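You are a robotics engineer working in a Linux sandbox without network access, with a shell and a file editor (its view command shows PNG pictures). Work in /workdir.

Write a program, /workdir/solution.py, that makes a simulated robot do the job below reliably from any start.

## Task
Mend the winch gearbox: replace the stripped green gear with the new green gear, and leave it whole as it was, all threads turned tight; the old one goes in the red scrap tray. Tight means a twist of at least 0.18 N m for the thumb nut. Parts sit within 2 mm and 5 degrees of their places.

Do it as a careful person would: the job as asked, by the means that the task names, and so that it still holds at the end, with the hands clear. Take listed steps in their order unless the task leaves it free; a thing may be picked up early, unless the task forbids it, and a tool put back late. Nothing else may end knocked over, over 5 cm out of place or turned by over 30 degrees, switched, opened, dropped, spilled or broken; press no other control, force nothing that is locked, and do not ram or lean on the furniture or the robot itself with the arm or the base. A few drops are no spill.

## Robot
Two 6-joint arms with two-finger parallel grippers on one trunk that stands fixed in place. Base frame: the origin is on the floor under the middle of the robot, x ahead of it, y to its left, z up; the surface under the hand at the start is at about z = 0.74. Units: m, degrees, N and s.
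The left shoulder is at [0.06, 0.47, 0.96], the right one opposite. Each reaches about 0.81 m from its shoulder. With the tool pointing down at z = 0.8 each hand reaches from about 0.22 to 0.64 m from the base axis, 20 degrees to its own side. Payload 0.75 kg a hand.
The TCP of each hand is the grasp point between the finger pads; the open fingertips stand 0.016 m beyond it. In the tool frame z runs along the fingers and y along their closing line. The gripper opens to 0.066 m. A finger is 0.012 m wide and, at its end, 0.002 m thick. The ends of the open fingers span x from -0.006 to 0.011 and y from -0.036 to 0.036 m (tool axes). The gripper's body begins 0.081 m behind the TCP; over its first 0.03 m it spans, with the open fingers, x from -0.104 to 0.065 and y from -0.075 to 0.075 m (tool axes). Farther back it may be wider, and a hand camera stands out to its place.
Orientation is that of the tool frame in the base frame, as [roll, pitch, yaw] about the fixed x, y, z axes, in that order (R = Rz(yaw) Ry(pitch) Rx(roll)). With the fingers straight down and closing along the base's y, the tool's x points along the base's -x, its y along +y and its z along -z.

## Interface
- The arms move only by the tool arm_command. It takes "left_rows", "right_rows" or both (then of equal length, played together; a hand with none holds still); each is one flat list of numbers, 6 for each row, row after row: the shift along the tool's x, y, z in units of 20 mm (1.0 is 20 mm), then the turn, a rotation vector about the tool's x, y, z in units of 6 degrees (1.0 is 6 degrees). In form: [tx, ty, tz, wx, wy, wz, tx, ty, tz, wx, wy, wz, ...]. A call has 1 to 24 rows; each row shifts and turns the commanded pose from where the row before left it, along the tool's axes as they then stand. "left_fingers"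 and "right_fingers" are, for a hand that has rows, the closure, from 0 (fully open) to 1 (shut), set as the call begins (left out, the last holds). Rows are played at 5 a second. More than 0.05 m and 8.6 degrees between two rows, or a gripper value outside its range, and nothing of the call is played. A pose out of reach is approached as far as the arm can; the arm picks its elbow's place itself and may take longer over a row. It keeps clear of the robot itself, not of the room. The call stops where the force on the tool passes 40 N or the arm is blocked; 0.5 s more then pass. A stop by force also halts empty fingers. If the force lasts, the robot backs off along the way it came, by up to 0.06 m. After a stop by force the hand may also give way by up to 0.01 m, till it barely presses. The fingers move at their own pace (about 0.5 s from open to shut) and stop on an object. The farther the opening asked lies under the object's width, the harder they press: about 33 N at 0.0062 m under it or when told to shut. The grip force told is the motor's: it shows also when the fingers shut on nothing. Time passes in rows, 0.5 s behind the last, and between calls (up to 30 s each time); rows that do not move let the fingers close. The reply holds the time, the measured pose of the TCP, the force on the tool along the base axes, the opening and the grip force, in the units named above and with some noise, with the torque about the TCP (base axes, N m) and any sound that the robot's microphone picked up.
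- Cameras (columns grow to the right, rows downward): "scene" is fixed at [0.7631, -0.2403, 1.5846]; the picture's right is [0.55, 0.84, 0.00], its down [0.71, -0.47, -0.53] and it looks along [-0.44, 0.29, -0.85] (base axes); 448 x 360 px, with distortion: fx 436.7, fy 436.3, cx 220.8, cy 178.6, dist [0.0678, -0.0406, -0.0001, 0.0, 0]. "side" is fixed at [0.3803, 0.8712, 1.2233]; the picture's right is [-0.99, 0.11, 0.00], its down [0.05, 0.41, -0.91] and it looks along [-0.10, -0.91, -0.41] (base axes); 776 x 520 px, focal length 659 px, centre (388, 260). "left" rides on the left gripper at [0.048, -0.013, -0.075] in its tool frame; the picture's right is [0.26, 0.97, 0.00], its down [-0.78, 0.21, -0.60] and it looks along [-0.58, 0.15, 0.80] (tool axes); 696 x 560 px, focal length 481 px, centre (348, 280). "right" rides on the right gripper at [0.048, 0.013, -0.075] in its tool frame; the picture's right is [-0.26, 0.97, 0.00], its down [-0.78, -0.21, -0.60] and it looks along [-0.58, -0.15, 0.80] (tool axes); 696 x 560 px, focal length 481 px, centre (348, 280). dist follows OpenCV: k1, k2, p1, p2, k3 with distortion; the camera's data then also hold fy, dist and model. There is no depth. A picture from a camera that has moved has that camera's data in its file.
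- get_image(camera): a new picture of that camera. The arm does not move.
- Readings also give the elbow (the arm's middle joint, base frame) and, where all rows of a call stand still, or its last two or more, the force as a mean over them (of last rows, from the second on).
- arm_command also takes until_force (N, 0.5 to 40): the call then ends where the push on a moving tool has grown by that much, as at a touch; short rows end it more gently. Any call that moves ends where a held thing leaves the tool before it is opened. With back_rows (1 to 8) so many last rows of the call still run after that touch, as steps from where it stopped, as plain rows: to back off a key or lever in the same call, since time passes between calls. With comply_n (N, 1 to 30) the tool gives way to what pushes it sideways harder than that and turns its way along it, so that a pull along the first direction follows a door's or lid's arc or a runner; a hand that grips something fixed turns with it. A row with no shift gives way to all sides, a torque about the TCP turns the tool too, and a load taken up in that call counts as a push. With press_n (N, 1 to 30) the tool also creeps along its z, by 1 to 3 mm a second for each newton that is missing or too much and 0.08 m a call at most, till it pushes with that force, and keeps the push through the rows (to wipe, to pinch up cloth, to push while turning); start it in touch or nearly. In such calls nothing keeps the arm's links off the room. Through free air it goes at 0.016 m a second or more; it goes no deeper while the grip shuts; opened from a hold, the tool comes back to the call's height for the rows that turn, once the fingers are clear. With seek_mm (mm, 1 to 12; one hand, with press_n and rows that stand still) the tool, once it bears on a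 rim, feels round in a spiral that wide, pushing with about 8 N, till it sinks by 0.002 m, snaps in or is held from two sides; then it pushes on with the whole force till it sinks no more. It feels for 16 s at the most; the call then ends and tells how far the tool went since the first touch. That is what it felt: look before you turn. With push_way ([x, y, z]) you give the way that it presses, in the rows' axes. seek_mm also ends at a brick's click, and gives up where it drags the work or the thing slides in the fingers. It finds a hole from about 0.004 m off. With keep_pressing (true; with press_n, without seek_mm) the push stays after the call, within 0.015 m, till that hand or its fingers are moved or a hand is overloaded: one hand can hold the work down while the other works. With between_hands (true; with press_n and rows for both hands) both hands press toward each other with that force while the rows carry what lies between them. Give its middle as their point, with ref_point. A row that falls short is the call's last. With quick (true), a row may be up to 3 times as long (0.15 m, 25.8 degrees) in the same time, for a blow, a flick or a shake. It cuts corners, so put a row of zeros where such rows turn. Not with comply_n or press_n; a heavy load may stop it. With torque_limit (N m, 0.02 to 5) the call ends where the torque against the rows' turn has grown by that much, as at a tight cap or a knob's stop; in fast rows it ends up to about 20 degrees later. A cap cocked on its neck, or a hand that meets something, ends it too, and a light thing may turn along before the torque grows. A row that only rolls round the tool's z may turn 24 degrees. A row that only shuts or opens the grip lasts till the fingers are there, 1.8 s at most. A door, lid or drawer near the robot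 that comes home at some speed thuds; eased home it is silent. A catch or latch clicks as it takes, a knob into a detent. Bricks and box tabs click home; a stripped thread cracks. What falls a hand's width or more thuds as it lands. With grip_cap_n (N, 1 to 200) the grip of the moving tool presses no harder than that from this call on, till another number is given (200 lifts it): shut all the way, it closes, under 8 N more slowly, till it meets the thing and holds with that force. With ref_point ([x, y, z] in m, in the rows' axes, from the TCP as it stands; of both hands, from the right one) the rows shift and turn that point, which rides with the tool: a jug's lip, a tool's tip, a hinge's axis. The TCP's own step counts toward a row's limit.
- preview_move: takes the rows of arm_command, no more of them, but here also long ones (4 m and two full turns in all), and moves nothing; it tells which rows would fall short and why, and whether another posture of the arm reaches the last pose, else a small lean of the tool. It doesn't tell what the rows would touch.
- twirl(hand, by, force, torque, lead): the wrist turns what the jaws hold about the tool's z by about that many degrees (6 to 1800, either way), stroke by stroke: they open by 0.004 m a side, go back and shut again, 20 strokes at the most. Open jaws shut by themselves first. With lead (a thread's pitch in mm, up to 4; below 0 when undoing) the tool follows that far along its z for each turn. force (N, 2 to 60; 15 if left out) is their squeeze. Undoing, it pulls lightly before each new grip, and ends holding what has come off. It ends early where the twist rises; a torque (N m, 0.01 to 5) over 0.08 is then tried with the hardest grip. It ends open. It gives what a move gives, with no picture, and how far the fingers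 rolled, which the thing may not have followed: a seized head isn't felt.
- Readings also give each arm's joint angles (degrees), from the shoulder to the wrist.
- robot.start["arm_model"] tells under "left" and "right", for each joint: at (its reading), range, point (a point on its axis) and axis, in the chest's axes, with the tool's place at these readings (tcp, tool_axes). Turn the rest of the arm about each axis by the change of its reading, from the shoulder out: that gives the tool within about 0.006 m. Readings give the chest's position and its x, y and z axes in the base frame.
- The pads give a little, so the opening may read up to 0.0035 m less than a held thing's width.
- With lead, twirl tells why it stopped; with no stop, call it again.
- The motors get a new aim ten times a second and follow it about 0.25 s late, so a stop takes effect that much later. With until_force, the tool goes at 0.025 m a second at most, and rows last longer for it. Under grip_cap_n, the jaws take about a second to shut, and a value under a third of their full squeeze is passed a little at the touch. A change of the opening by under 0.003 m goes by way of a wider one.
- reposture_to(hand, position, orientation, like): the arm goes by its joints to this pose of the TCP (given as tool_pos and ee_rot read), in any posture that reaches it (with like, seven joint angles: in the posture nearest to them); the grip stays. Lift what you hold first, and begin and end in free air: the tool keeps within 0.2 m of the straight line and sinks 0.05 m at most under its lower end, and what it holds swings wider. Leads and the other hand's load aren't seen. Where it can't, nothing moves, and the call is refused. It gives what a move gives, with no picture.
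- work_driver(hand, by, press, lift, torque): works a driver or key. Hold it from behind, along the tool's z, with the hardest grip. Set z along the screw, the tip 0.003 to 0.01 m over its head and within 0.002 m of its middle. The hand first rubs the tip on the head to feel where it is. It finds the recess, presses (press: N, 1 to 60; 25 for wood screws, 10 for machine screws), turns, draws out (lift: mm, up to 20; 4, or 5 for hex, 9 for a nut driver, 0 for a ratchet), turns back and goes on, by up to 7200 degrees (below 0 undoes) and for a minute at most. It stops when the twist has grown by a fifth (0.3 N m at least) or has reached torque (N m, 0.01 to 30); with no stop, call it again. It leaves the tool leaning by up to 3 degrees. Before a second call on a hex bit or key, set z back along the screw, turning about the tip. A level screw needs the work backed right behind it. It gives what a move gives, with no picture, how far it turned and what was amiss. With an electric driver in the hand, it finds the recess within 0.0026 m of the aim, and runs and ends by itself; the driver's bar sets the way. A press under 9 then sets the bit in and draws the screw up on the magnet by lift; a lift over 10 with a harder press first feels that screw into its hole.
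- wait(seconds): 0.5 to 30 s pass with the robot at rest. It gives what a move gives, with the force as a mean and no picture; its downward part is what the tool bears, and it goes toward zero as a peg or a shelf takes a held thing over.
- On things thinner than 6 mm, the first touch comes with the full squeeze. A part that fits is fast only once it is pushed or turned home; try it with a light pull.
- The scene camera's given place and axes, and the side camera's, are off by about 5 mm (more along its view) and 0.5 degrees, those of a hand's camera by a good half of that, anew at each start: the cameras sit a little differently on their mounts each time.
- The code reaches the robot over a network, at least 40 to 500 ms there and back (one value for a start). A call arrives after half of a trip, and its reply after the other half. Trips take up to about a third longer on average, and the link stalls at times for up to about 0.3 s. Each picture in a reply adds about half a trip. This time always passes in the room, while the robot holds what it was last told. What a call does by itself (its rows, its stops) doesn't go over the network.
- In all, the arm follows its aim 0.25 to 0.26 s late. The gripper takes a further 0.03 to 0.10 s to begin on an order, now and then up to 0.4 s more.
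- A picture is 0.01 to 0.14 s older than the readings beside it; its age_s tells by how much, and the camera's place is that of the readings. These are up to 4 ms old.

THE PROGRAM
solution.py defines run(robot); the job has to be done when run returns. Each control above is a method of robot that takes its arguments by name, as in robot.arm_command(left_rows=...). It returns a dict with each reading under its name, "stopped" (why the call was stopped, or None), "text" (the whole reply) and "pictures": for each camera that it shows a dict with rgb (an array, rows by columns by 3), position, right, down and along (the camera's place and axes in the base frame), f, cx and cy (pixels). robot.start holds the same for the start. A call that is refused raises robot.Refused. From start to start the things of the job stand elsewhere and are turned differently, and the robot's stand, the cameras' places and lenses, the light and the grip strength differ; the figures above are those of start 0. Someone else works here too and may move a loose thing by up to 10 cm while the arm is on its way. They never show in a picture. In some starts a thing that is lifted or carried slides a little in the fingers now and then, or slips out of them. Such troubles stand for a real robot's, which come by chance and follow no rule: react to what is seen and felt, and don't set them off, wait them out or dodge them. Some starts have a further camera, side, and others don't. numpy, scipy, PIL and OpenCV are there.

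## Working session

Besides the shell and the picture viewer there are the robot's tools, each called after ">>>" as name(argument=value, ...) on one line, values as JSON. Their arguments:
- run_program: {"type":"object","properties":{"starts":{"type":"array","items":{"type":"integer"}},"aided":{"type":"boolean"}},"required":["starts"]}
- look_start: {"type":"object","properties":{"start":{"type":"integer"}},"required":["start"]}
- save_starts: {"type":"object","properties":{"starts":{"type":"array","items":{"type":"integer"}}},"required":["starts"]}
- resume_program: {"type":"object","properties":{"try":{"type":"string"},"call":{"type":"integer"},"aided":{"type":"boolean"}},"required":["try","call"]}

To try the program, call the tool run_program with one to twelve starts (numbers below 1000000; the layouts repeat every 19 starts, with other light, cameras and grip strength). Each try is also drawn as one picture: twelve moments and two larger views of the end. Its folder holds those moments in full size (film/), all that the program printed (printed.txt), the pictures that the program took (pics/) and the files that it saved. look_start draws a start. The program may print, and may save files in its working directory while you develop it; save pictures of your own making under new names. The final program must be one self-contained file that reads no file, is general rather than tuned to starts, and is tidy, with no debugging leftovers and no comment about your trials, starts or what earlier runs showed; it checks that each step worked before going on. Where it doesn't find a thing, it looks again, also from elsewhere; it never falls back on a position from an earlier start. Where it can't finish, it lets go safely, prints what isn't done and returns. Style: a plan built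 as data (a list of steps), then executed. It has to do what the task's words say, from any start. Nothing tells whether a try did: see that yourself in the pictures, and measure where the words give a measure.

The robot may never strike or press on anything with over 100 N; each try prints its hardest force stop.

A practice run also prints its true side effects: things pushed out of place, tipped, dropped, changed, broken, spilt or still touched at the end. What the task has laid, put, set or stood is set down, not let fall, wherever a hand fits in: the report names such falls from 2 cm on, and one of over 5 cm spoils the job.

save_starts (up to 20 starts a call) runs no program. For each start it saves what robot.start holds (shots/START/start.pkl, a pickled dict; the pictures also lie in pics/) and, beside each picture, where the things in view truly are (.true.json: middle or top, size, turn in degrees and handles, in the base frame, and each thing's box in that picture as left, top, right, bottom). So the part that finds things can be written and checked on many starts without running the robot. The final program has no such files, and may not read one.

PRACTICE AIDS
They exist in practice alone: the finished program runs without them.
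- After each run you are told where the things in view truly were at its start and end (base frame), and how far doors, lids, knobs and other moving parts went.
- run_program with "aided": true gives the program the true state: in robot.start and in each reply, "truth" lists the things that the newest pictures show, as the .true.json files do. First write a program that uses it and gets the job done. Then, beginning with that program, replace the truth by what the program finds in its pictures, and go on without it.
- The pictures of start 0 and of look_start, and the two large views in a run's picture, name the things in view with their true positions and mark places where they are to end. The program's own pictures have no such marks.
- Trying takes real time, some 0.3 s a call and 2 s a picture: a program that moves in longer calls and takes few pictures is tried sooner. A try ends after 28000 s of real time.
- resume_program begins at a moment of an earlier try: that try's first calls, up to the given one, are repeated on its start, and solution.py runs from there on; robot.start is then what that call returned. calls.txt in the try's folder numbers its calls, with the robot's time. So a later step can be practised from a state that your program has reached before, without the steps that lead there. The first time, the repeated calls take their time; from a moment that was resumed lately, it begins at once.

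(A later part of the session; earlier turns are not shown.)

```bash
cd /workdir && wc -l src/* && cat dev/build.sh && cat src/10_base.py src/20_shapes.py
```

```text
   122 src/10_base.py
   233 src/20_shapes.py
   291 src/30_vision.py
   175 src/35_find.py
   320 src/40_arm.py
   293 src/50_bench.py
   172 src/60_look.py
   395 src/70_work.py
    50 src/90_plan.py
  2051 total
#!/bin/bash
# [R="run,call run,call"] build.sh experiment.py
cd /workdir; cat src/[1-9]*.py dev/debug.py "$@" > solution.py
for r in $R; do run=${r%,*}; echo "if __import__('os').getcwd().endswith('_${run#*_}'): _RESUME = ('$run', ${r#*,})" >> solution.py; done
python3 -m py_compile solution.py && rm -rf __pycache__
"""Mends the winch gearbox: swaps the stripped green gear for the new one.

Lengths are in mm and angles in degrees unless said otherwise; poses are 4 x 4 matrices.
The parts are found by fitting their known shapes to the hand cameras' pictures, and each
picture of the gearbox also calibrates the arm that took it.
"""
import copy
import itertools
from operator import itemgetter

import cv2
import numpy as np
from scipy.spatial.transform import Rotation

TABLE = 740.0
X, Y, UP = np.eye(3)
DEG = np.pi / 180
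TIPS = np.array([0.0, 0.0, 16.0])       # the fingertips in the tool frame


class Trouble(Exception):
    """A step did not work."""


class Moved(Trouble):
    """The gearbox is not where it was thought to be."""


# ---------------------------------------------------------------- poses

def rot(vector):
    return cv2.Rodrigues(np.asarray(vector, float))[0]


def rotvec(matrix):
    return Rotation.from_matrix(matrix).as_rotvec()


def frame(rotation=np.eye(3), at=(0, 0, 0)):
    pose = np.eye(4)
    pose[:3, :3], pose[:3, 3] = rotation, at
    return pose


def inv(pose):
    return frame(pose[:3, :3].T, -pose[:3, :3].T @ pose[:3, 3])


def apply(pose, points):
    return np.asarray(points, float) @ pose[:3, :3].T + pose[:3, 3]


def upright(at, yaw=0.0):
    return frame(rot(UP * yaw * DEG), at)


def shifted(pose, by):
    return frame(pose[:3, :3], pose[:3, 3] + by)


def twist(six, pivot):
    """The motion that turns about pivot by six[3:] (radians) and shifts by six[:3]."""
    turn = rot(six[3:])
    return frame(turn, pivot - turn @ pivot + six[:3])


def untwist(motion, pivot):
    return np.r_[apply(motion, pivot) - pivot, rotvec(motion[:3, :3])]


def turned(pose, vector, pivot):
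    """The pose turned about pivot by a rotation vector in degrees."""
    return twist(np.r_[0, 0, 0, vector * DEG], pivot) @ pose


def unit(vector):
    return vector / (np.linalg.norm(vector, axis=-1, keepdims=True) + 1e-12)


def heading(angle):
    return np.array([np.cos(angle * DEG), np.sin(angle * DEG), 0.0])


def azimuth(vector):
    return np.arctan2(vector[1], vector[0]) / DEG


def wrap(angle, period=360.0):
    return (angle + period / 2) % period - period / 2


def apart(a, b):
    """The level distance between two poses."""
    return np.linalg.norm((a - b)[:2, 3])


def tilt(pose, way=UP):
    return np.arccos(np.clip(pose[:3, 2] @ way, -1, 1)) / DEG


def levelled(pose):
    """The pose with its z set straight up by the shortest turn."""
    return turned(pose, unit(np.cross(pose[:3, 2], UP)) * tilt(pose), pose[:3, 3])


def hand_down(facing, lean=0.0):
    """Tool axes with the fingers down, the camera looking toward facing, and the tips leaning that way."""
    return rot(UP * facing * DEG) @ rot(-Y * lean * DEG) @ np.diag([-1.0, 1.0, -1.0])


def spread(shift, turn, axes=np.eye(3)):
    """Covariance of a twist from its deviations (mm, degrees) along the given axes."""
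    both = np.kron(np.eye(2), axes)
    return both @ np.diag(np.r_[np.ones(3) * shift, np.ones(3) * turn * DEG] ** 2) @ both.T


def lever(offset):
    """Carries a twist to a pivot that lies offset away."""
    carry = np.eye(6)
    carry[:3, 3:] = np.cross(np.eye(3), offset).T
    return carry


# ---------------------------------------------------------------- shapes

class Solid:
    """An upright prism, with points and outward normals round its outline."""
    hollow = False
    teeth = 0
    flanks = 0

    def __init__(self, centre, size, low, high, top=True, bottom=True):
        self.centre, self.size, self.low, self.high = np.array(centre, float), size, low, high
        self.top, self.bottom = top, bottom

    def span(self, points, eye):
        """The stretch of each ray from a point to the eye that lies between the end faces."""
        way = eye - points
        rise = np.where(np.abs(way[:, 2]) < 1e-9, 1e-9, way[:, 2])
        a, b = (self.low - points[:, 2]) / rise, (self.high - points[:, 2]) / rise
        return (np.maximum(np.minimum(a, b), 0), np.minimum(np.maximum(a, b), 1),
                points[:, :2] - self.centre, way[:, :2] + 1e-9)

    def edges(self, eye):
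        """Rows of point, outward normal, tangent and weight for the edges that face the eye."""
        count = len(self.points)
        front = ((eye[:2] - self.points) * self.normals).sum(1) > 0
        normals = np.c_[self.normals, np.zeros(count)]
        tangents = np.cross(UP, normals)
        rows = []
        for height, open_face, wanted in ((self.high, eye[2] > self.high, self.top),
                                          (self.low, eye[2] < self.low, self.bottom)):
            if self.hollow:
                weight = np.full(count, 1.0 * open_face)
            else:
                weight = np.where(front, 0.5, 1.0) if open_face else 1.0 * front
            rows.append(np.c_[self.points, np.full(count, height), normals, tangents, weight * wanted])
        away = eye[:2] - self.centre
        if self.flanks and np.linalg.norm(away) > 1.5 * self.size:
            for side in (-1, 1):
                normal = heading(azimuth(away) + side * np.arccos(self.size / np.linalg.norm(away)) / DEG)
                for share in (np.arange(self.flanks) + 0.5) / self.flanks:
                    height = self.low + share * (self.high - self.low)
                    rows.append(np.r_[self.centre + self.size * normal[:2], height, normal, UP, 1.0][None])
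        return np.vstack(rows)

    def corners(self):
        return np.vstack([np.c_[self.points, np.full(len(self.points), z)] for z in (self.low, self.high)])


class Round(Solid):
    def __init__(self, centre, radius, low, high, **edges):
        super().__init__(centre, radius, low, high, **edges)
        angles = np.linspace(0, 2 * np.pi, int(10 + 2.5 * radius), endpoint=False)
        self.normals = np.c_[np.cos(angles), np.sin(angles)]
        self.points = self.centre + radius * self.normals
        self.flanks = int((high - low) / 2.5)

    def gap(self, points):
        return np.linalg.norm(points[:, :2] - self.centre, axis=1) - self.size

    def hides(self, points, eye):
        first, last, start, way = self.span(points, eye)
        nearest = np.clip(-(start * way).sum(1) / (way * way).sum(1), first, last)
        return (last > first) & (np.linalg.norm(start + nearest[:, None] * way, axis=1) < self.size)


class Hole(Round):
    hollow = True

    def __init__(self, centre, radius, low, high):
        super().__init__(centre, radius, low - 0.3, high + 0.01)
        self.flanks = 0

    def hides(self, points, eye):
        return np.zeros(len(points), bool)


class Block(Solid):
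    def __init__(self, centre, half, low, high, **edges):
        super().__init__(centre, np.array(half, float), low, high, **edges)
        points, normals = [], []
        for normal in np.vstack([np.eye(2), -np.eye(2)]):
            along = np.abs(normal[::-1])
            reach = max(along @ self.size - 3, 0)
            for offset in np.linspace(-reach, reach, int(reach / 1.8) + 2):
                points.append(self.centre + normal * self.size + offset * along)
                normals.append(normal)
        self.points, self.normals = np.array(points), np.array(normals)

    def gap(self, points):
        return (np.abs(points[:, :2] - self.centre) - self.size).max(1)

    def hides(self, points, eye):
        first, last, start, way = self.span(points, eye)
        a, b = (-self.size - start) / way, (self.size - start) / way
        return np.maximum(first, np.minimum(a, b).max(1)) < np.minimum(last, np.maximum(a, b).min(1))


class Toothed(Round):
    """A spur gear; phase is the angle of a tooth."""
    PROFILES = {26: ((23.5, 1.8), (26.0, 1.42), (27.9, 0.55)), 10: ((7.7, 1.35), (9.8, 1.55), (11.8, 0.6))}

    def __init__(self, centre, teeth, low, high, phase, worn=(0, 0)):
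        super().__init__(centre, self.PROFILES[teeth][-1][0], low, high)
        self.teeth, self.worn, self.flanks = teeth, worn, 0
        self.set_phase(phase)

    def set_phase(self, phase):
        self.phase = phase
        radii, halves = np.array(self.PROFILES[self.teeth]).T
        radii, halves = np.r_[radii, radii[::-1]], np.r_[-halves, halves[::-1]]
        middles = wrap(phase + np.arange(self.teeth) * 360 / self.teeth)[:, None]
        left = np.where((self.worn[0] < middles) & (middles < self.worn[1]), 0.2, 1.0)
        self.angles = (middles * DEG + np.arcsin(halves / radii)).ravel()
        self.radii = (radii[0] + (radii - radii[0]) * left).ravel()
        outline = np.c_[np.cos(self.angles), np.sin(self.angles)] * self.radii[:, None]
        sides = np.roll(outline, -1, 0) - outline
        self.points = self.centre + outline + sides / 2
        self.normals = unit(np.c_[sides[:, 1], -sides[:, 0]])

    def hides(self, points, eye):
        hit = super().hides(points, eye)
        if hit.any():
            first, last, start, way = self.span(points[hit], eye)
            shares = first[:, None] + (last - first)[:, None] * np.linspace(0, 1, 10)
            path = start[:, None] + shares[..., None] * way[:, None]
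            rim = np.interp(np.arctan2(path[..., 1], path[..., 0]), self.angles, self.radii, period=2 * np.pi)
            hit[hit] = (np.linalg.norm(path, axis=2) < rim).any(1)
        return hit


class Part:
    """A rigid thing whose origin is the middle of its underside.

    seat is its place in the gearbox and post the height of the axle or stud that it goes on. The fingers take it
    where it is width wide, bite deep. topples are the tilts at which it can lie when fallen over.
    place is its pose in the hand, in the gearbox or else in the room.
    """

    def __init__(self, name, solids, seat=None, post=0.0, width=0.0, bite=0.0, colour=None, topples=()):
        self.name, self.solids, self.post, self.width, self.bite, self.colour = name, solids, post, width, bite, colour
        self.topples, self.middle = topples, UP * (solids[0].low + solids[0].high) / 2
        self.corners = np.vstack([solid.corners() for solid in solids])
        self.height = self.corners[:, 2].max()
        self.length, self.radius = self.corners[:, :2].max(0)
        self.round = self.length < 2 * self.radius
        self.toothed = any(solid.teeth for solid in solids)
        self.worn = any(solid.teeth and solid.worn[0] < solid.worn[1] for solid in solids)
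        self.yaws = range(0, 360, 15 if self.round else 180)
        self.seat = self.place = None if seat is None else frame(at=seat)
        self.mounted, self.hand = seat is not None, None

    def grip(self, yaw, lean):
        """The tool's pose in the part's frame."""
        rotation, sine = hand_down(yaw, lean), np.sin(lean * DEG)
        return frame(rotation, UP * (self.height - self.bite + 3 * sine) - rotation @ (TIPS + 8 * sine * X))

    def width_in(self, grip):
        """How wide the part is between the fingers: taken from the side, it is held by its rim."""
        return 2 * self.radius if tilt(grip, -UP) > 65 else self.width

    def tipped(self, lean):
        """The held part's pose over the floor's origin, as upright as a hand that leans so far can hold it."""
        way = inv(self.place)[:3, 2]
        pose = frame(rot(unit(np.cross(UP, way)) * max(tilt(self.place, -UP) - lean, 0) * DEG))
        return shifted(pose, -UP * min(self.lowest(pose), 0))

    def lowest(self, pose):
        return apply(pose, self.corners)[:, 2].min()

    def gap(self, points):
        """How far points of the part's frame stay above or beside it."""
        return np.min([np.maximum(s.gap(points), points[:, 2] - s.high) for s in self.solids if not s.hollow], 0)


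def make_parts():
    """The gearbox as it stands at first, and what is round it; x runs along the bar toward the drum."""
    mid, axle_top, stud_top, mesh = (0, 0), 83.4, 93.3, 180 / 26

    def pin(x, radius, low, high):
        return [Round((x, 0), radius, low, high - 0.8, top=False, bottom=False),
                Round((x, 0), radius - 0.5, high - 0.8, high, bottom=False)]

    def green(name, worn):
        solids = [Toothed(mid, 26, 0.5, 8, mesh, worn), Toothed(mid, 10, 8, 16.8, 0),
                  Round(mid, 6.5, 16.8, 34), Hole(mid, 3.1, 0, 34)]
        return Part(name, solids, (18, 0, 43), axle_top, 13, 12, "green", (130,))

    def nut(name, x):
        solids = [Round(mid, 13.63, 0.3, 12.4), Hole(mid, 4.4, 0, 12.4)]
        return Part(name, solids, (x, 0, 86), stud_top, 27, 7.3, "black", (90,))

    case = [Block(mid, (114.5, 39.6), 6, 30.5, bottom=False),
            Toothed((-18, 0), 26, 34.5, 42, mesh), Toothed((-18, 0), 10, 42, 50.8, 0),
            Round((-18, 0), 6.5, 50.8, 77), Toothed((-54, 0), 10, 35, 42, 0), Round((-54, 0), 3, 42, 44)]
    for end in (-1, 1):
        case += [Round((100 * end, 0), 7.5, 30.5, 78.2)] + pin(100 * end, 3.5, 78.2, stud_top)
        case += [Round((104.5 * end, 29.8 * side), 3.1, 30.5, 33.3, bottom=False) for side in (-1, 1)]
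    for x, shoulder in ((18, 43.4), (54, 52.3)):
        case += [Round((x, 0), 6.2, 30.5, shoulder)] + pin(x, 2.6, shoulder, axle_top)
    case += pin(-18, 2.6, 77, axle_top)
    drum = [Toothed(mid, 26, 0.5, 8, mesh), Round(mid, 13.9, 8, 23, top=False),
            Round(mid, 15, 23, 25), Hole(mid, 3.1, 0, 25)]
    bar = [Block(mid, (112, 10.05), 0.3, 8)] + [Hole((x, 0), 3.3, 0, 8) for x in (-54, -18, 18, 54)]
    bar += [Hole((x, 0), 3.95, 0, 8) for x in (-100, 100)]
    walls = [Block(58 * way, 60 - 58 * np.abs(way), 0, 30) for way in np.vstack([np.eye(2), -np.eye(2)])]
    parts = {part.name: part for part in (
        Part("case", case, (0, 0, 0)), nut("drum-end nut", 100), nut("motor-end nut", -100),
        Part("bridge bar", bar, (0, 0, 78), stud_top, 20, 6.5),
        Part("drum gear", drum, (54, 0, 52), axle_top, 28, 11, "blue", (127, 180)),
        green("stripped gear", (-150, -45)), green("new gear", (0, 0)),
        Part("scrap tray", walls, colour="red"), Part("robot's stand", [Block(mid, (182, 570), 0, 102)]))}
    parts["new gear"].mounted, parts["new gear"].place = False, None
    parts["robot's stand"].place = frame(at=UP * TABLE)
    return parts


def finger_corners(side, opening):
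    """Corners of a finger in the tool frame, at its tip and 46 mm behind: inner -x, inner +x, outer +x, outer -x."""
    tip = [(-1.6, 0, 16), (8.3, 0, 16), (8.3, 2.05, 16), (-1.6, 2.05, 16)]
    root = [(-18.2, 4.5, -30), (17.5, 4.5, -30), (17.5, 22.05, -30), (-18.2, 22.05, -30)]
    return (np.array([tip, root]) + Y * opening / 2) * (1, side, 1)


def hand_points(opening):
    """Points on the fingers and under the gripper's body and camera, in the tool frame."""
    points = [(x, y, -81) for x in np.linspace(-104, 65, 8) for y in np.linspace(-75, 75, 7)]
    points += [(x, y, -62) for x in (30, 50, 70) for y in (-35, -12, 12, 35)]
    for side in (-1, 1):
        tip, root = finger_corners(side, opening)
        for share in np.linspace(0, 1.5, 7):
            corners = tip + share * (root - tip)
            points += [*corners, *(corners + np.roll(corners, 1, 0)) / 2]
    return np.array(points)
```

```bash
cd /workdir && cat src/60_look.py src/90_plan.py
```

```text
# ---------------------------------------------------------------- getting about and looking

class Lookout(Bench):
    """Moves the hands about and keeps the bench up to date by looking."""
    CARRY = TABLE + 114.0             # height of the lowest point of the hand and its load on the way
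    PLAY = 2.6                        # a part that seems less high than this over its seat is down

    def raised(self, arm, pose):
        """The pose, lifted to carrying height if it is lower."""
        points = np.vstack([TIPS] + ([apply(arm.holding.place, arm.holding.corners)] if arm.holding else []))
        return shifted(pose, UP * max(self.CARRY - apply(pose, points)[:, 2].min(), 0))

    def park(self, arm):
        spot = frame(hand_down(0), arm.shoulder + (250, 0, 50))
        if np.linalg.norm((arm.tool() - spot)[:3, 3]) > 40:
            self.travel(arm, spot, alone=False)

    def travel(self, arm, pose, alone=True, **options):
        """Takes the hand to a pose: up, across and down, the other hand being out of the way."""
        for other in self.arms:
            if alone and other is not arm:
                self.park(other)
        now, way = arm.tool(), []
        if apart(pose, now) > 15 or np.linalg.norm(rotvec((pose @ inv(now))[:3, :3])) > 12 * DEG:
            way = [arm.leaning(self.raised(arm, end)) for end in (now, pose)
                   if self.raised(arm, end)[2, 3] > end[2, 3] + 4]
        arm.go(*way, pose, **options)

    def view_of(self, arm, point, distance=280, turn=0.0, lean=0.0):
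        """Takes a picture in which the point lies between the fingertips, or beyond what they hold."""
        ray = unit(np.array([-0.5, 0.14 * arm.side, 0.86]))
        if arm.holding:
            ray, distance, turn = rot(-Y * 20 * DEG) @ ray, distance + 50, 70 * arm.side
        straight = hand_down(arm.outward(point) + turn, lean)
        axis = np.cross(heading(arm.outward(point)), UP) * DEG
        for extra in range(0, 50, 2):
            rotation, way = rot(axis * extra) @ straight, rot(axis * extra / 2) @ straight @ ray
            pose = self.raised(arm, frame(rotation, point - distance * way - rotation @ arm.mount[:3, 3]))
            if arm.stretch(pose) < arm.REACH - 8:
                break
        self.travel(arm, pose, opening=None if arm.holding else 66)
        return arm.picture()

    def fixed_views(self):
        """New pictures from the cameras that stand in the room."""
        for name in ("scene", "side"):
            if name in self.robot.start["pictures"]:
                yield View(self.robot.get_image(camera=name)["pictures"][name])

    def overviews(self):
        """Pictures of the whole table, the cheapest first."""
        yield from self.fixed_views()
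        for arm in self.arms:
            self.park(arm)
        yield from self.fixed_views()
        for aside in (60, 260, 460):
            for arm in self.arms:
                yield self.view_of(arm, np.array([400, aside * arm.side, TABLE]), 380)

    def find_box(self, arm=None):
        """Finds the gearbox anew."""
        for view in self.overviews():
            pose = find_gearbox(view, self.parts.values())
            for _ in range(2):
                if pose is not None:
                    self.state[34:] = *pose[:2, 3], azimuth(pose[:3, 0]) * DEG
                    self.covariance[34:], self.covariance[:, 34:] = 0, 0
                    self.doubt_box(14, 6)
                    viewer = arm or self.nearest_arm(pose)
                    close = self.view_of(viewer, apply(pose, UP * 60), 260)
                    if self.sight(viewer, close):
                        return
                    pose = find_gearbox(close, self.parts.values())
        raise Trouble("the gearbox is not to be seen")

    def look(self, arm, without=None, view=None):
        """Brings the gearbox's place up to date by a picture of it; gives that picture."""
        view = view or arm.picture()
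        for shift, turn in ((1.5, 0.7), (8, 4)):
            self.doubt_box(shift, turn)
            if self.sight(arm, view, without):
                return view
        raise Moved("the gearbox is no longer where it was")

    def calibrate(self, arm):
        """Gets to know an arm by looking at the gearbox from several sides."""
        good = 0
        for along, distance, turn, lean in ((0, 250, 0, 0), (-50, 200, 60, 12), (50, 200, -60, 12), (0, 180, 0, 0),
                                            (0, 220, 30, 0), (0, 220, -30, 0)):
            if good < 4:
                view = self.view_of(arm, apply(self.box, (along, 0, 70)), distance, turn, lean)
                self.learn_mount(arm, view)
                good += self.sight(arm, arm.place_view(view))
                self.map_table(view)
        if good < 3:
            raise Trouble(f"the {arm.name} camera does not show the gearbox well")

    def survey(self):
        """Finds the gearbox, the tray and the bare table, and calibrates the arms."""
        for arm in self.arms:
            self.learn_mount(arm, View(self.robot.start["pictures"][arm.name]))
        self.find_box()
        for arm in sorted(self.arms, key=lambda arm: arm.distance(self.box[:3, 3])):
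            self.calibrate(arm)
            for aside in (140, 330, 500):
                self.map_table(self.view_of(arm, np.array([390, aside * arm.side, TABLE]), 360))
        self.locate(self.tray)
        standing = np.vstack([apply(self.pose_of(part), part.corners) for part in (self.parts["case"], self.tray)])
        self.table_edge = find_table_edge(View(self.robot.start["pictures"]["scene"]), standing[:, 0].min())

    def likely_places(self, part):
        """Where to look for a loose part, the likeliest first."""
        last = part.place
        if last is not None:
            yield last
        if part.colour not in (None, "black"):
            for view in self.fixed_views():
                for middle, area in blobs(view, view.colour(part.colour), TABLE + 15)[:4]:
                    pose = upright(middle - UP * 15)
                    if 0.6 < area / part.radius ** 2 < 8 and apart(pose, self.box) > 70 and not self.taken(part, pose):
                        yield pose
        if last is not None:
            for angle in range(0, 360, 90):
                yield shifted(last, 110 * heading(angle))
        for aside in (80, -80, 240, -240, 400, -400, 560, -560):
            yield upright((400, aside, TABLE))

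    def locate(self, part):
        """Finds a loose part with a hand's camera."""
        for near in self.likely_places(part):
            at = np.r_[max(near[0, 3], 300), near[1, 3], TABLE]
            pose = self.search(self.view_of(self.nearest_arm(near), at), part, near)
            if pose is not None:
                return self.put(part, pose)
        raise Trouble(f"the {part.name} is not to be seen")

    def check_hold(self, part, view):
        """Measures how a part sits in the fingers."""
        arm = part.hand
        if arm.opening < part.width - 5:
            raise Trouble(f"the {part.name} is not in the fingers")
        pose, score = self.measure(view, part, self.pose_of(part), 1.5, 2.5)
        if score < 0.36:
            slid = self.measure(view, part, self.pose_of(part), 4, 8)
            pose, score = slid if slid[1] > score + 0.04 else (pose, score)
        if score < 0.23:
            raise Trouble(f"the {part.name} does not show in the fingers")
        self.put(part, pose, arm)
        say("      in hand", part.place[:3, 3], part.place[:3, 2] / DEG, "open %.1f" % arm.opening, rel(self, part))

    def check_mounted(self, part, view):
        """Measures how a part sits on its post, if it is there; tells whether it is down on its seat."""
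        pose, score = self.measure(view, part, self.pose_of(part), (1, 1, 3), 1.5)
        found = score > 0.23 and apart(pose, self.seat(part)) < 3
        if found:
            off = inv(self.seat(part)) @ pose
            pose = self.measure(view, part, shifted(pose, -self.box[:3, :2] @ off[:2, 3]), (0.15, 0.15, 2), 1)[0]
        self.put(part, pose if found else self.pose_of(part), mounted=found)
        say("      mounted", found, rel(self, part))
        if found and self.rise(part) < self.PLAY:
            part.place = upright(part.seat[:3, 3], azimuth(part.place[:3, 0]))
        return found and self.rise(part) < self.PLAY

    def inspect(self, part):
        """Looks whether a part that was lost or let go over the gearbox is on its post."""
        arm, yaw = self.nearest_arm(self.seat(part)), azimuth(self.off_seat(part)[:3, 0])
        view = self.look(arm, part, self.view_of(arm, self.seat(part)[:3, 3], 190))
        found = [self.measure(view, part, self.seat(part) @ upright(UP * rise, yaw), (1, 1, 3), 1.5)
                 for rise in range(0, int(part.post - part.seat[2, 3]) + 3, 8)]
        self.put(part, max(found, key=lambda item: item[1] * (apart(item[0], self.seat(part)) < 3))[0])
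        return self.check_mounted(part, view)

# ---------------------------------------------------------------- the plan

PLAN = [
    ("look the bench over", Mechanic.survey, None),
    ("find the", Mechanic.locate, "new gear"),
    ("unscrew the", Mechanic.unscrew, "drum-end nut"),
    ("unscrew the", Mechanic.unscrew, "motor-end nut"),
    ("take off the", Mechanic.take_off, "bridge bar"),
    ("take off the", Mechanic.take_off, "drum gear"),
    ("scrap the", Mechanic.scrap, "stripped gear"),
    ("fit the", Mechanic.fit, "new gear"),
    ("fit the", Mechanic.fit, "drum gear"),
    ("fit the", Mechanic.fit, "bridge bar"),
    ("screw on the", Mechanic.screw_on, "motor-end nut"),
    ("screw on the", Mechanic.screw_on, "drum-end nut"),
    ("take the hands away", Mechanic.stand_clear, None),
]
TRIES = 10


def wording(step):
    return f"{step[0]} {step[2] or ''}".strip()


def carry_out(mechanic, step):
    """Does a step, trying again after a mishap; tells whether it worked."""
    _, action, name = step
    mishap = None
    for _ in range(TRIES):
        try:
            if mishap:
                mechanic.recover(mishap)
            action(mechanic, *([mechanic.parts[name]] if name else []))
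            return True
        except (Trouble, mechanic.robot.Refused) as trouble:
            print(f"{wording(step)}: {trouble}")
            say("TROUBLE", wording(step), trouble, "| call", mechanic.robot._n)
            mishap = trouble
    return False


def run(robot):
    mechanic = Mechanic(robot)
    for index, step in enumerate(PLAN):
        if not carry_out(mechanic, step):
            print("Not done:", "; ".join(wording(step) for step in PLAN[index:-1]))
            carry_out(mechanic, PLAN[-1])
            return
    print("The gearbox is mended.")
```

```bash
cd /workdir && cat src/70_work.py
```

```text
# ---------------------------------------------------------------- the work

class Mechanic(Lookout):
    """The steps of the job. Each takes things as it finds them, so it can be tried again."""
    PITCH = 1.25                      # of the studs' thread
    THREAD = 7.1                      # how far a nut rises before it comes off
    TIGHT = 0.38                      # N m by the wrist's reading, which holds some friction
    FIRM = 0.2                        # N m; a twist that lasts so through many steps is tight too: the fingers slip

    # ---- taking and putting down

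    def close_on(self, arm, part, width):
        arm.fingers(0)
        say("      shut %.1f" % arm.opening, "F", arm.force)
        if abs(arm.opening - width + 1) > 3.5:
            arm.release(max(width, arm.opening) + 14)
            raise Trouble(f"the fingers missed the {part.name}")

    def reach_for(self, arm, part, tool, width):
        """Brings the open fingers round a part, looking on the way; tool() is the pose that they are to have."""
        for _ in range(3):
            above = arm.leaning(shifted(tool(), UP * 32))
            self.travel(arm, above, opening=width + 26)
            if part.mounted:
                self.look(arm)
            else:
                pose, score = self.measure_loose(arm.picture(), part, part.place, 4, 4)
                if score < 0.25 or apart(pose, part.place) > 25:
                    raise Trouble(f"the {part.name} is no longer where it was")
                self.put(part, pose)
            if apart(above, tool()) < 6:
                near = arm.leaning(shifted(tool(), UP * (part.bite + 6)))
                arm.go(near, pace=8, opening=width + 16)
                if arm.aim(near, within=2, height=4):
                    arm.go(tool(), pace=5)
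                    if arm.aim(tool(), within=1, height=2, turn=3 if part.round else 0.6):
                        return
                say("      not there", arm.miss(tool()), "F", arm.force)
        raise Trouble(f"the fingers do not get round the {part.name}")

    def lift(self, arm, part):
        """Lifts what the fingers have closed on; tells whether it came free of the gearbox."""
        start, pose, heights = arm.tool(), self.pose_of(part), [35]
        if part.mounted:
            clear = part.post - part.seat[2, 3] - self.rise(part) + 18
            heights = [12, clear] if clear > 22 else [12]
        else:
            self.put(part, pose, arm)
        for height in heights:
            arm.go(arm.leaning(shifted(start, UP * height)), pace=3 if height < 20 else 5, free=False)
            view = arm.picture()
            say("      lifted %.1f" % (arm.tool() - start)[2, 3], "F", arm.force)
            if part.mounted and self.box_rise(arm, view, part) > min((arm.tool() - start)[2, 3] - 4, 6):
                arm.go(start, pace=2, free=False)
                return False
        self.put(part, arm.tool() @ inv(start) @ pose, arm)
        self.check_hold(part, view)
        return True

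    def take(self, arm, part, grip):
        if grip is None:
            raise Trouble(f"the {part.name} is out of reach")
        say("take", part.name, arm.name, "lean %.0f roll %.0f" % (tilt(grip, -UP), arm.roll_at(self.pose_of(part) @ grip)), self.pose_of(part)[:3, 3], "tilt %.0f" % tilt(self.pose_of(part)))
        self.failed_grips.append(self.pose_of(part) @ grip)
        self.reach_for(arm, part, lambda: self.pose_of(part) @ grip, part.width_in(grip))
        self.close_on(arm, part, part.width_in(grip))
        self.failed_grips.pop()
        if not self.lift(arm, part):
            raise Trouble(f"the {part.name} sticks in the gearbox")

    def find_upright(self, part):
        """Finds a loose part; if it has fallen over, it is taken by the rim and set down so that it settles upright."""
        for _ in range(4):
            self.locate(part)
            if tilt(part.place) < 50 or not part.round:
                return
            (_, grip), arm = min(((self.choose_rim_grip(arm, part), arm) for arm in self.arms),
                                 key=lambda option: option[0][0])
            self.take(arm, part, grip)
            self.put_aside(part)
        raise Trouble(f"the {part.name} does not stand upright")

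    def fetch(self, part, goal):
        """Takes a part with the arm that can bring it to goal; if there is none, it is moved to where one can."""
        poses = [self.pose_of(part)] + ([] if goal is None else [goal])
        (cost, grip), arm = min(((self.choose_grip(arm, part, poses), arm) for arm in self.arms),
                                key=lambda option: option[0][0])
        say("choice", part.name, arm.name, "cost %.1f" % cost)
        giver, taker, relays = self.nearest_arm(poses[0]), self.nearest_arm(poses[-1]), [(np.inf, None, None)]
        if cost > 10 and goal is not None:
            for rank, spot in enumerate(self.free_spots(part, {giver, taker})[:30]):
                fetching, handing = self.choose_grip(giver, part, [poses[0], spot])
                relays.append((rank / 8 + fetching + self.choose_grip(taker, part, [spot, goal])[0], handing, spot))
        total, handing, spot = min(relays, key=itemgetter(0))
        say("relay", "%.1f" % total, None if spot is None else spot[:2, 3])
        if total + 6 < cost:
            self.take(giver, part, handing)
            self.set_down(part, spot)
        elif grip is None:
            self.take(giver, part, self.choose_grip(giver, part, poses, range(28, 56, 3))[1])
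        else:
            self.take(arm, part, grip)

    def held_for(self, part, goal):
        """Tells whether a part sits so in the fingers that it can be brought to goal."""
        return (tilt(part.place, -UP) < 62 and np.linalg.norm(apply(inv(part.place), TIPS)[:2]) < 20
                and self.choose_yaw(part, goal) is not None)

    def pick_up(self, part, goal=None):
        """Gets a part into a hand that can bring it to goal."""
        for _ in range(4):
            if part.hand and (goal is None or self.held_for(part, goal)):
                return
            self.put_aside(part)
            if not part.mounted:
                self.find_upright(part)
            self.fetch(part, goal)
        raise Trouble(f"the {part.name} does not sit well in the fingers")

    def let_go(self, part, mounted=False):
        """Opens the fingers and draws the hand up from the part."""
        arm = part.hand or self.nearest_arm(self.pose_of(part))
        self.put(part, self.pose_of(part), mounted=mounted)
        here, opening = arm.tool(), arm.opening
        arm.release(opening + 21)
        say("      released", arm.miss(here))
        arm.aim(here, within=3, height=20, turn=20)
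        arm.go(arm.leaning(shifted(here, UP * 35)), pace=8)
        arm.fingers(opening + 31)

    def set_down(self, part, spot):
        """Sets the held part down on a spot of the table, or in the tray."""
        arm, turn = part.hand, self.choose_yaw(part, spot, part.tipped(38))
        if turn is None:
            self.spoil(part, spot)
            raise Trouble(f"the {part.name} cannot be set down there as it is held")
        pose = spot @ turn
        self.travel(arm, arm.leaning(shifted(pose, UP * 42) @ inv(part.place)))
        view = arm.picture()
        self.check_hold(part, view)
        if self.in_tray(spot):
            seen, score = self.measure(view, self.tray, self.tray.place, 6, 3)
            if score < 0.2 or apart(seen, spot) > 22:
                raise Trouble("the scrap tray is no longer where it was")
        arm.go(arm.leaning(shifted(pose, UP * 7) @ inv(part.place), part.place[:3, 3]), pace=6)
        arm.sink(self.pose_of(part)[2, 3] - pose[2, 3] + 2)
        height = self.pose_of(part)[2, 3] - pose[2, 3]
        say("      set down", part.name, pose[:3, 3], "height %.1f" % height, "F", arm.force)
        if height > 8:
            self.spoil(part, spot)
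            raise Trouble(f"something is in the way under the {part.name}")
        self.let_go(part)
        found, score = self.measure_loose(arm.picture(), part, part.place, 2, 3)
        if score > 0.25:
            self.put(part, found)
        else:
            self.locate(part)

    def put_aside(self, part, *takers):
        """Sets the part, if it is held, down on the bare table where these arms too can reach it."""
        if part.hand:
            spots = self.free_spots(part, {part.hand, *takers})
            if not spots:
                raise Trouble(f"there is no room for the {part.name}")
            self.set_down(part, spots[0])

    # ---- the bar and the gears

    def take_off(self, part):
        """Clears a part off the gearbox; one that was lost on the way is looked for, as it may lie on top."""
        if not part.mounted and not part.hand:
            self.locate(part)
        outline = apply(inv(self.box) @ self.pose_of(part), part.corners) * (1, 1, 0)
        if not part.hand and self.parts["case"].gap(outline).min() < 8:
            self.pick_up(part)
        self.put_aside(part)

    def in_tray(self, pose):
        return np.abs(apply(inv(self.tray.place), pose[:3, 3])).max() < 40

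    def scrap(self, part):
        """Takes a part out and sets it down in the scrap tray."""
        for _ in range(3):
            self.locate(self.tray)
            if not part.mounted and not part.hand:
                self.locate(part)
                if self.in_tray(self.pose_of(part)):
                    return
            self.pick_up(part, self.tray.place)
            self.set_down(part, shifted(levelled(self.tray.place), UP * (TABLE + 4 - self.tray.place[2, 3])))
        raise Trouble(f"the {part.name} is not in the tray")

    def present(self, part, turn):
        """Sets the held part on the top of its post, turned so about its axis."""
        arm, top = part.hand, part.post - part.seat[2, 3]

        def above(height):
            return arm.leaning(self.seat(part) @ shifted(turn, UP * height) @ inv(part.place), part.place[:3, 3])

        for _ in range(4):
            if apart(self.pose_of(part), self.seat(part)) > 7 or self.rise(part) > top + 20:
                self.travel(arm, above(top + 28))
                self.check_hold(part, self.look(arm))
            if apart(self.pose_of(part), self.seat(part)) < 7:
                self.travel(arm, above(top + 5), pace=5)
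                self.check_hold(part, self.look(arm))
                there = arm.aim(above(top + 4), part.place[:3, 3], within=0.8, height=2.8, turn=3 if part.round else 0.3)
                say("      aimed", there, rel(self, part))
                if there:
                    arm.sink(self.rise(part) - top + 3)
                    say("      touched", rel(self, part), "F", arm.force)
                    return
        raise Trouble(f"the {part.name} does not get over its post")

    def thread_on(self, part):
        """Feels the held part onto its post, or the bar onto both its studs."""
        arm, top = part.hand, part.post - part.seat[2, 3]
        for _ in range(3):
            turn = self.choose_yaw(part, self.seat(part))
            if turn is None:
                raise Trouble(f"the {part.name} does not get to its post as it is held")
            self.present(part, turn)
            if not part.round:
                arm.press(4, part.place[:3, 3], circle=2.2)
            elif self.rise(part) > top - 2.5:
                arm.press(5, part.place[:3, 3], seek_mm=4)
            say("      sought", rel(self, part), "F", arm.force)
            self.check_hold(part, self.look(arm))
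            if self.rise(part) < (top - 1.8 if part.round else 11):
                return
            arm.go(arm.leaning(shifted(arm.tool(), UP * (top + 22 - self.rise(part)))), pace=4)
        raise Trouble(f"the {part.name} does not go onto its post")

    def fit(self, part):
        """Puts a gear on its axle or the bar on its studs."""
        if part.mounted and self.rise(part) < self.PLAY:
            return
        self.pick_up(part, self.seat(part))
        self.thread_on(part)
        arm, low = part.hand, 1.8
        if self.rise(part) > 12:
            arm.sink(self.rise(part) - 4)
            say("      sunk", rel(self, part))
        for force in (5, 5, 8, 11):
            if self.rise(part) < low:
                arm.sink(4)
            elif part.toothed:
                arm.press(force, part.place[:3, 3], turns=[2] * 4 + [-2] * 8 + [2] * 4)
            else:
                arm.press(force, part.place[:3, 3], circle=1.2)
            say("      pressed", rel(self, part), "F", arm.force)
            self.check_hold(part, self.look(arm))
            if self.rise(part) < low:
                break
        if self.rise(part) > 12:
            raise Trouble(f"the {part.name} does not go down its post")
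        self.leave_seated(arm, part)

    def leave_seated(self, arm, part):
        """Lets a part go on its post and looks, twice if need be, that it is down."""
        self.let_go(part, mounted=True)
        if not self.check_mounted(part, self.look(arm, without=part)) and not self.inspect(part):
            raise Trouble(f"the {part.name} is not down on its seat")

    # ---- the nuts

    def stroke_for(self, arm, nut):
        """The lean of the grip on a nut, and how far the hand can turn it to either side of straight out."""
        at = self.seat(nut)[:3, 3]
        if arm.distance(at) < 600:
            return 0, 155
        halves = [half for half in range(15, 80, 5) for side in (-1, 1)
                  if arm.stretch(frame(at=at + 7 * UP) @ nut.grip(arm.outward(at) + side * half, 26)) > arm.REACH - 4]
        if halves[:1] == [15]:
            raise Trouble(f"the {nut.name} is out of reach")
        return 26, min(halves + [80]) - 5

    def grip_nut(self, arm, nut, way):
        """Grips a nut on its stud for a stroke to the left (way 1) or right; gives the stroke's angle."""
        lean, half = self.stroke_for(arm, nut)

        def tool():
            at = self.pose_of(nut)[:3, 3]
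            return arm.leaning(frame(at=at) @ nut.grip(arm.outward(at) - way * half, lean))

        if np.linalg.norm(arm.miss(tool())) < 8 and abs(tilt(arm.tool(), -UP) - lean) < 8:
            arm.release(nut.width + 18)
            say("      released", arm.miss(tool()))
            arm.aim(shifted(arm.tool(), arm.miss(tool()) + UP * max(5 - self.rise(nut), 0)), within=3, height=2.5)
            arm.turn(-way * half - arm.roll_at(arm.tool()), self.seat(nut)[:3, 3])
        else:
            self.reach_for(arm, nut, tool, nut.width)
        pose, score = self.measure(self.look(arm, without=nut), nut, self.pose_of(nut), (0.4, 0.4, 1.5), 0.5)
        higher = (inv(self.seat(nut)) @ pose)[2, 3] - self.rise(nut)
        say("      rise %.2f seen %+.2f" % (self.rise(nut), higher), "miss", arm.miss(tool()))
        if score < 0.2:
            self.put(nut, pose)
            raise Trouble(f"the {nut.name} is not on its stud")
        nut.place = shifted(nut.place, UP * (higher - np.clip(higher, -2, 2)))
        if not arm.aim(tool(), within=1.2, height=2):
            self.reach_for(arm, nut, tool, nut.width)
        self.close_on(arm, nut, nut.width)
        return 2 * half

    def turn_nut(self, arm, nut, by):
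        rise = self.PITCH * by / 360
        arm.turn(by, self.seat(nut)[:3, 3], rise)
        nut.place = shifted(nut.place, UP * rise)
        say("      turned %d rise %.2f" % (by, self.rise(nut)), "T", arm.torque, "roll T %.2f" % (arm.torque @ arm.tool()[:3, 2]), "F", arm.force)

    def unscrew(self, nut):
        """Turns a nut off its stud and sets it down on the table."""
        arm = self.nearest_arm(self.seat(nut))
        for _ in range(40):
            if not nut.mounted:
                return self.take_off(nut)
            self.turn_nut(arm, nut, self.grip_nut(arm, nut, 1))
            if self.rise(nut) > self.THREAD - 0.3:
                nut.place = shifted(nut.seat, UP * (self.THREAD - 0.3))
                self.lift(arm, nut)
        raise Trouble(f"the {nut.name} does not come off")

    def start_nut(self, nut):
        """Fetches a nut, sets it on its stud and gives it the first stroke."""
        arm = self.nearest_arm(self.seat(nut))
        lean, half = self.stroke_for(arm, nut)

        def held_true(within=2.2):
            off = nut.grip(0, lean) @ nut.place
            return nut.hand is arm and tilt(off) < 5 and np.linalg.norm(apply(off, nut.middle)[:2]) < within

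        for _ in range(3):
            if not held_true():
                self.put_aside(nut, arm)
                self.find_upright(nut)
                cost, grip = self.choose_grip(arm, nut, [nut.place], [lean])
                if cost < 25:
                    self.take(arm, nut, grip)
                else:
                    self.pick_up(nut)
        self.present(nut, upright((0, 0, 0), half - arm.roll_at(self.seat(nut) @ inv(nut.place))))
        if not held_true(3.0):
            raise Trouble(f"the {nut.name} has slid in the fingers")
        arm.press(4, nut.place[:3, 3], circle=1.8)
        say("      circled", rel(self, nut), "F", arm.force)
        self.put(nut, shifted(self.seat(nut), UP * self.THREAD), mounted=True)
        self.turn_nut(arm, nut, -2 * half)
        if self.lift(arm, nut):
            raise Trouble(f"the {nut.name} does not catch its thread")

    def screw_on(self, nut):
        """Turns a nut down its stud until it is tight."""
        if not nut.mounted:
            self.start_nut(nut)
        arm, firm = self.nearest_arm(self.seat(nut)), 0
        for _ in range(45):
            left = self.grip_nut(arm, nut, -1)
            while left > 1:
                step = min(left, 5 if firm else max(15, (self.rise(nut) - 0.6) / self.PITCH * 360))
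                self.turn_nut(arm, nut, -step)
                left, torque = left - step, abs(arm.torque @ arm.tool()[:3, 2])
                firm += self.rise(nut) < 2 and torque > self.FIRM
                if firm > 8 or (firm and torque > self.TIGHT):
                    return self.leave_seated(arm, nut)
        raise Trouble(f"the {nut.name} does not get tight")

    # ---- after a mishap, and at the end

    def recover(self, trouble):
        """Takes the hands up from the work, and finds out what they have lost and where the gearbox is."""
        lost = []
        for arm in self.arms:
            part = arm.holding
            if part:
                arm.fingers(0)
            if part and arm.opening < part.width - 5:
                self.put(part, self.pose_of(part))
                lost.append(part)
            if not arm.holding and arm.opening < 36:
                arm.fingers(arm.opening + 12)
            arm.go(arm.leaning(self.raised(arm, shifted(arm.tool(), UP * 5))), pace=5)
        if isinstance(trouble, Moved):
            self.find_box()
        for part in lost:
            if apart(part.place, self.seat(part)) < 15:
                self.inspect(part)
            if not part.mounted:
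                self.put(part, upright((*part.place[:2, 3], TABLE), azimuth(part.place[:3, 0])))

    def stand_clear(self):
        for arm in self.arms:
            if arm.holding:
                self.put_aside(arm.holding)
            self.park(arm)
```

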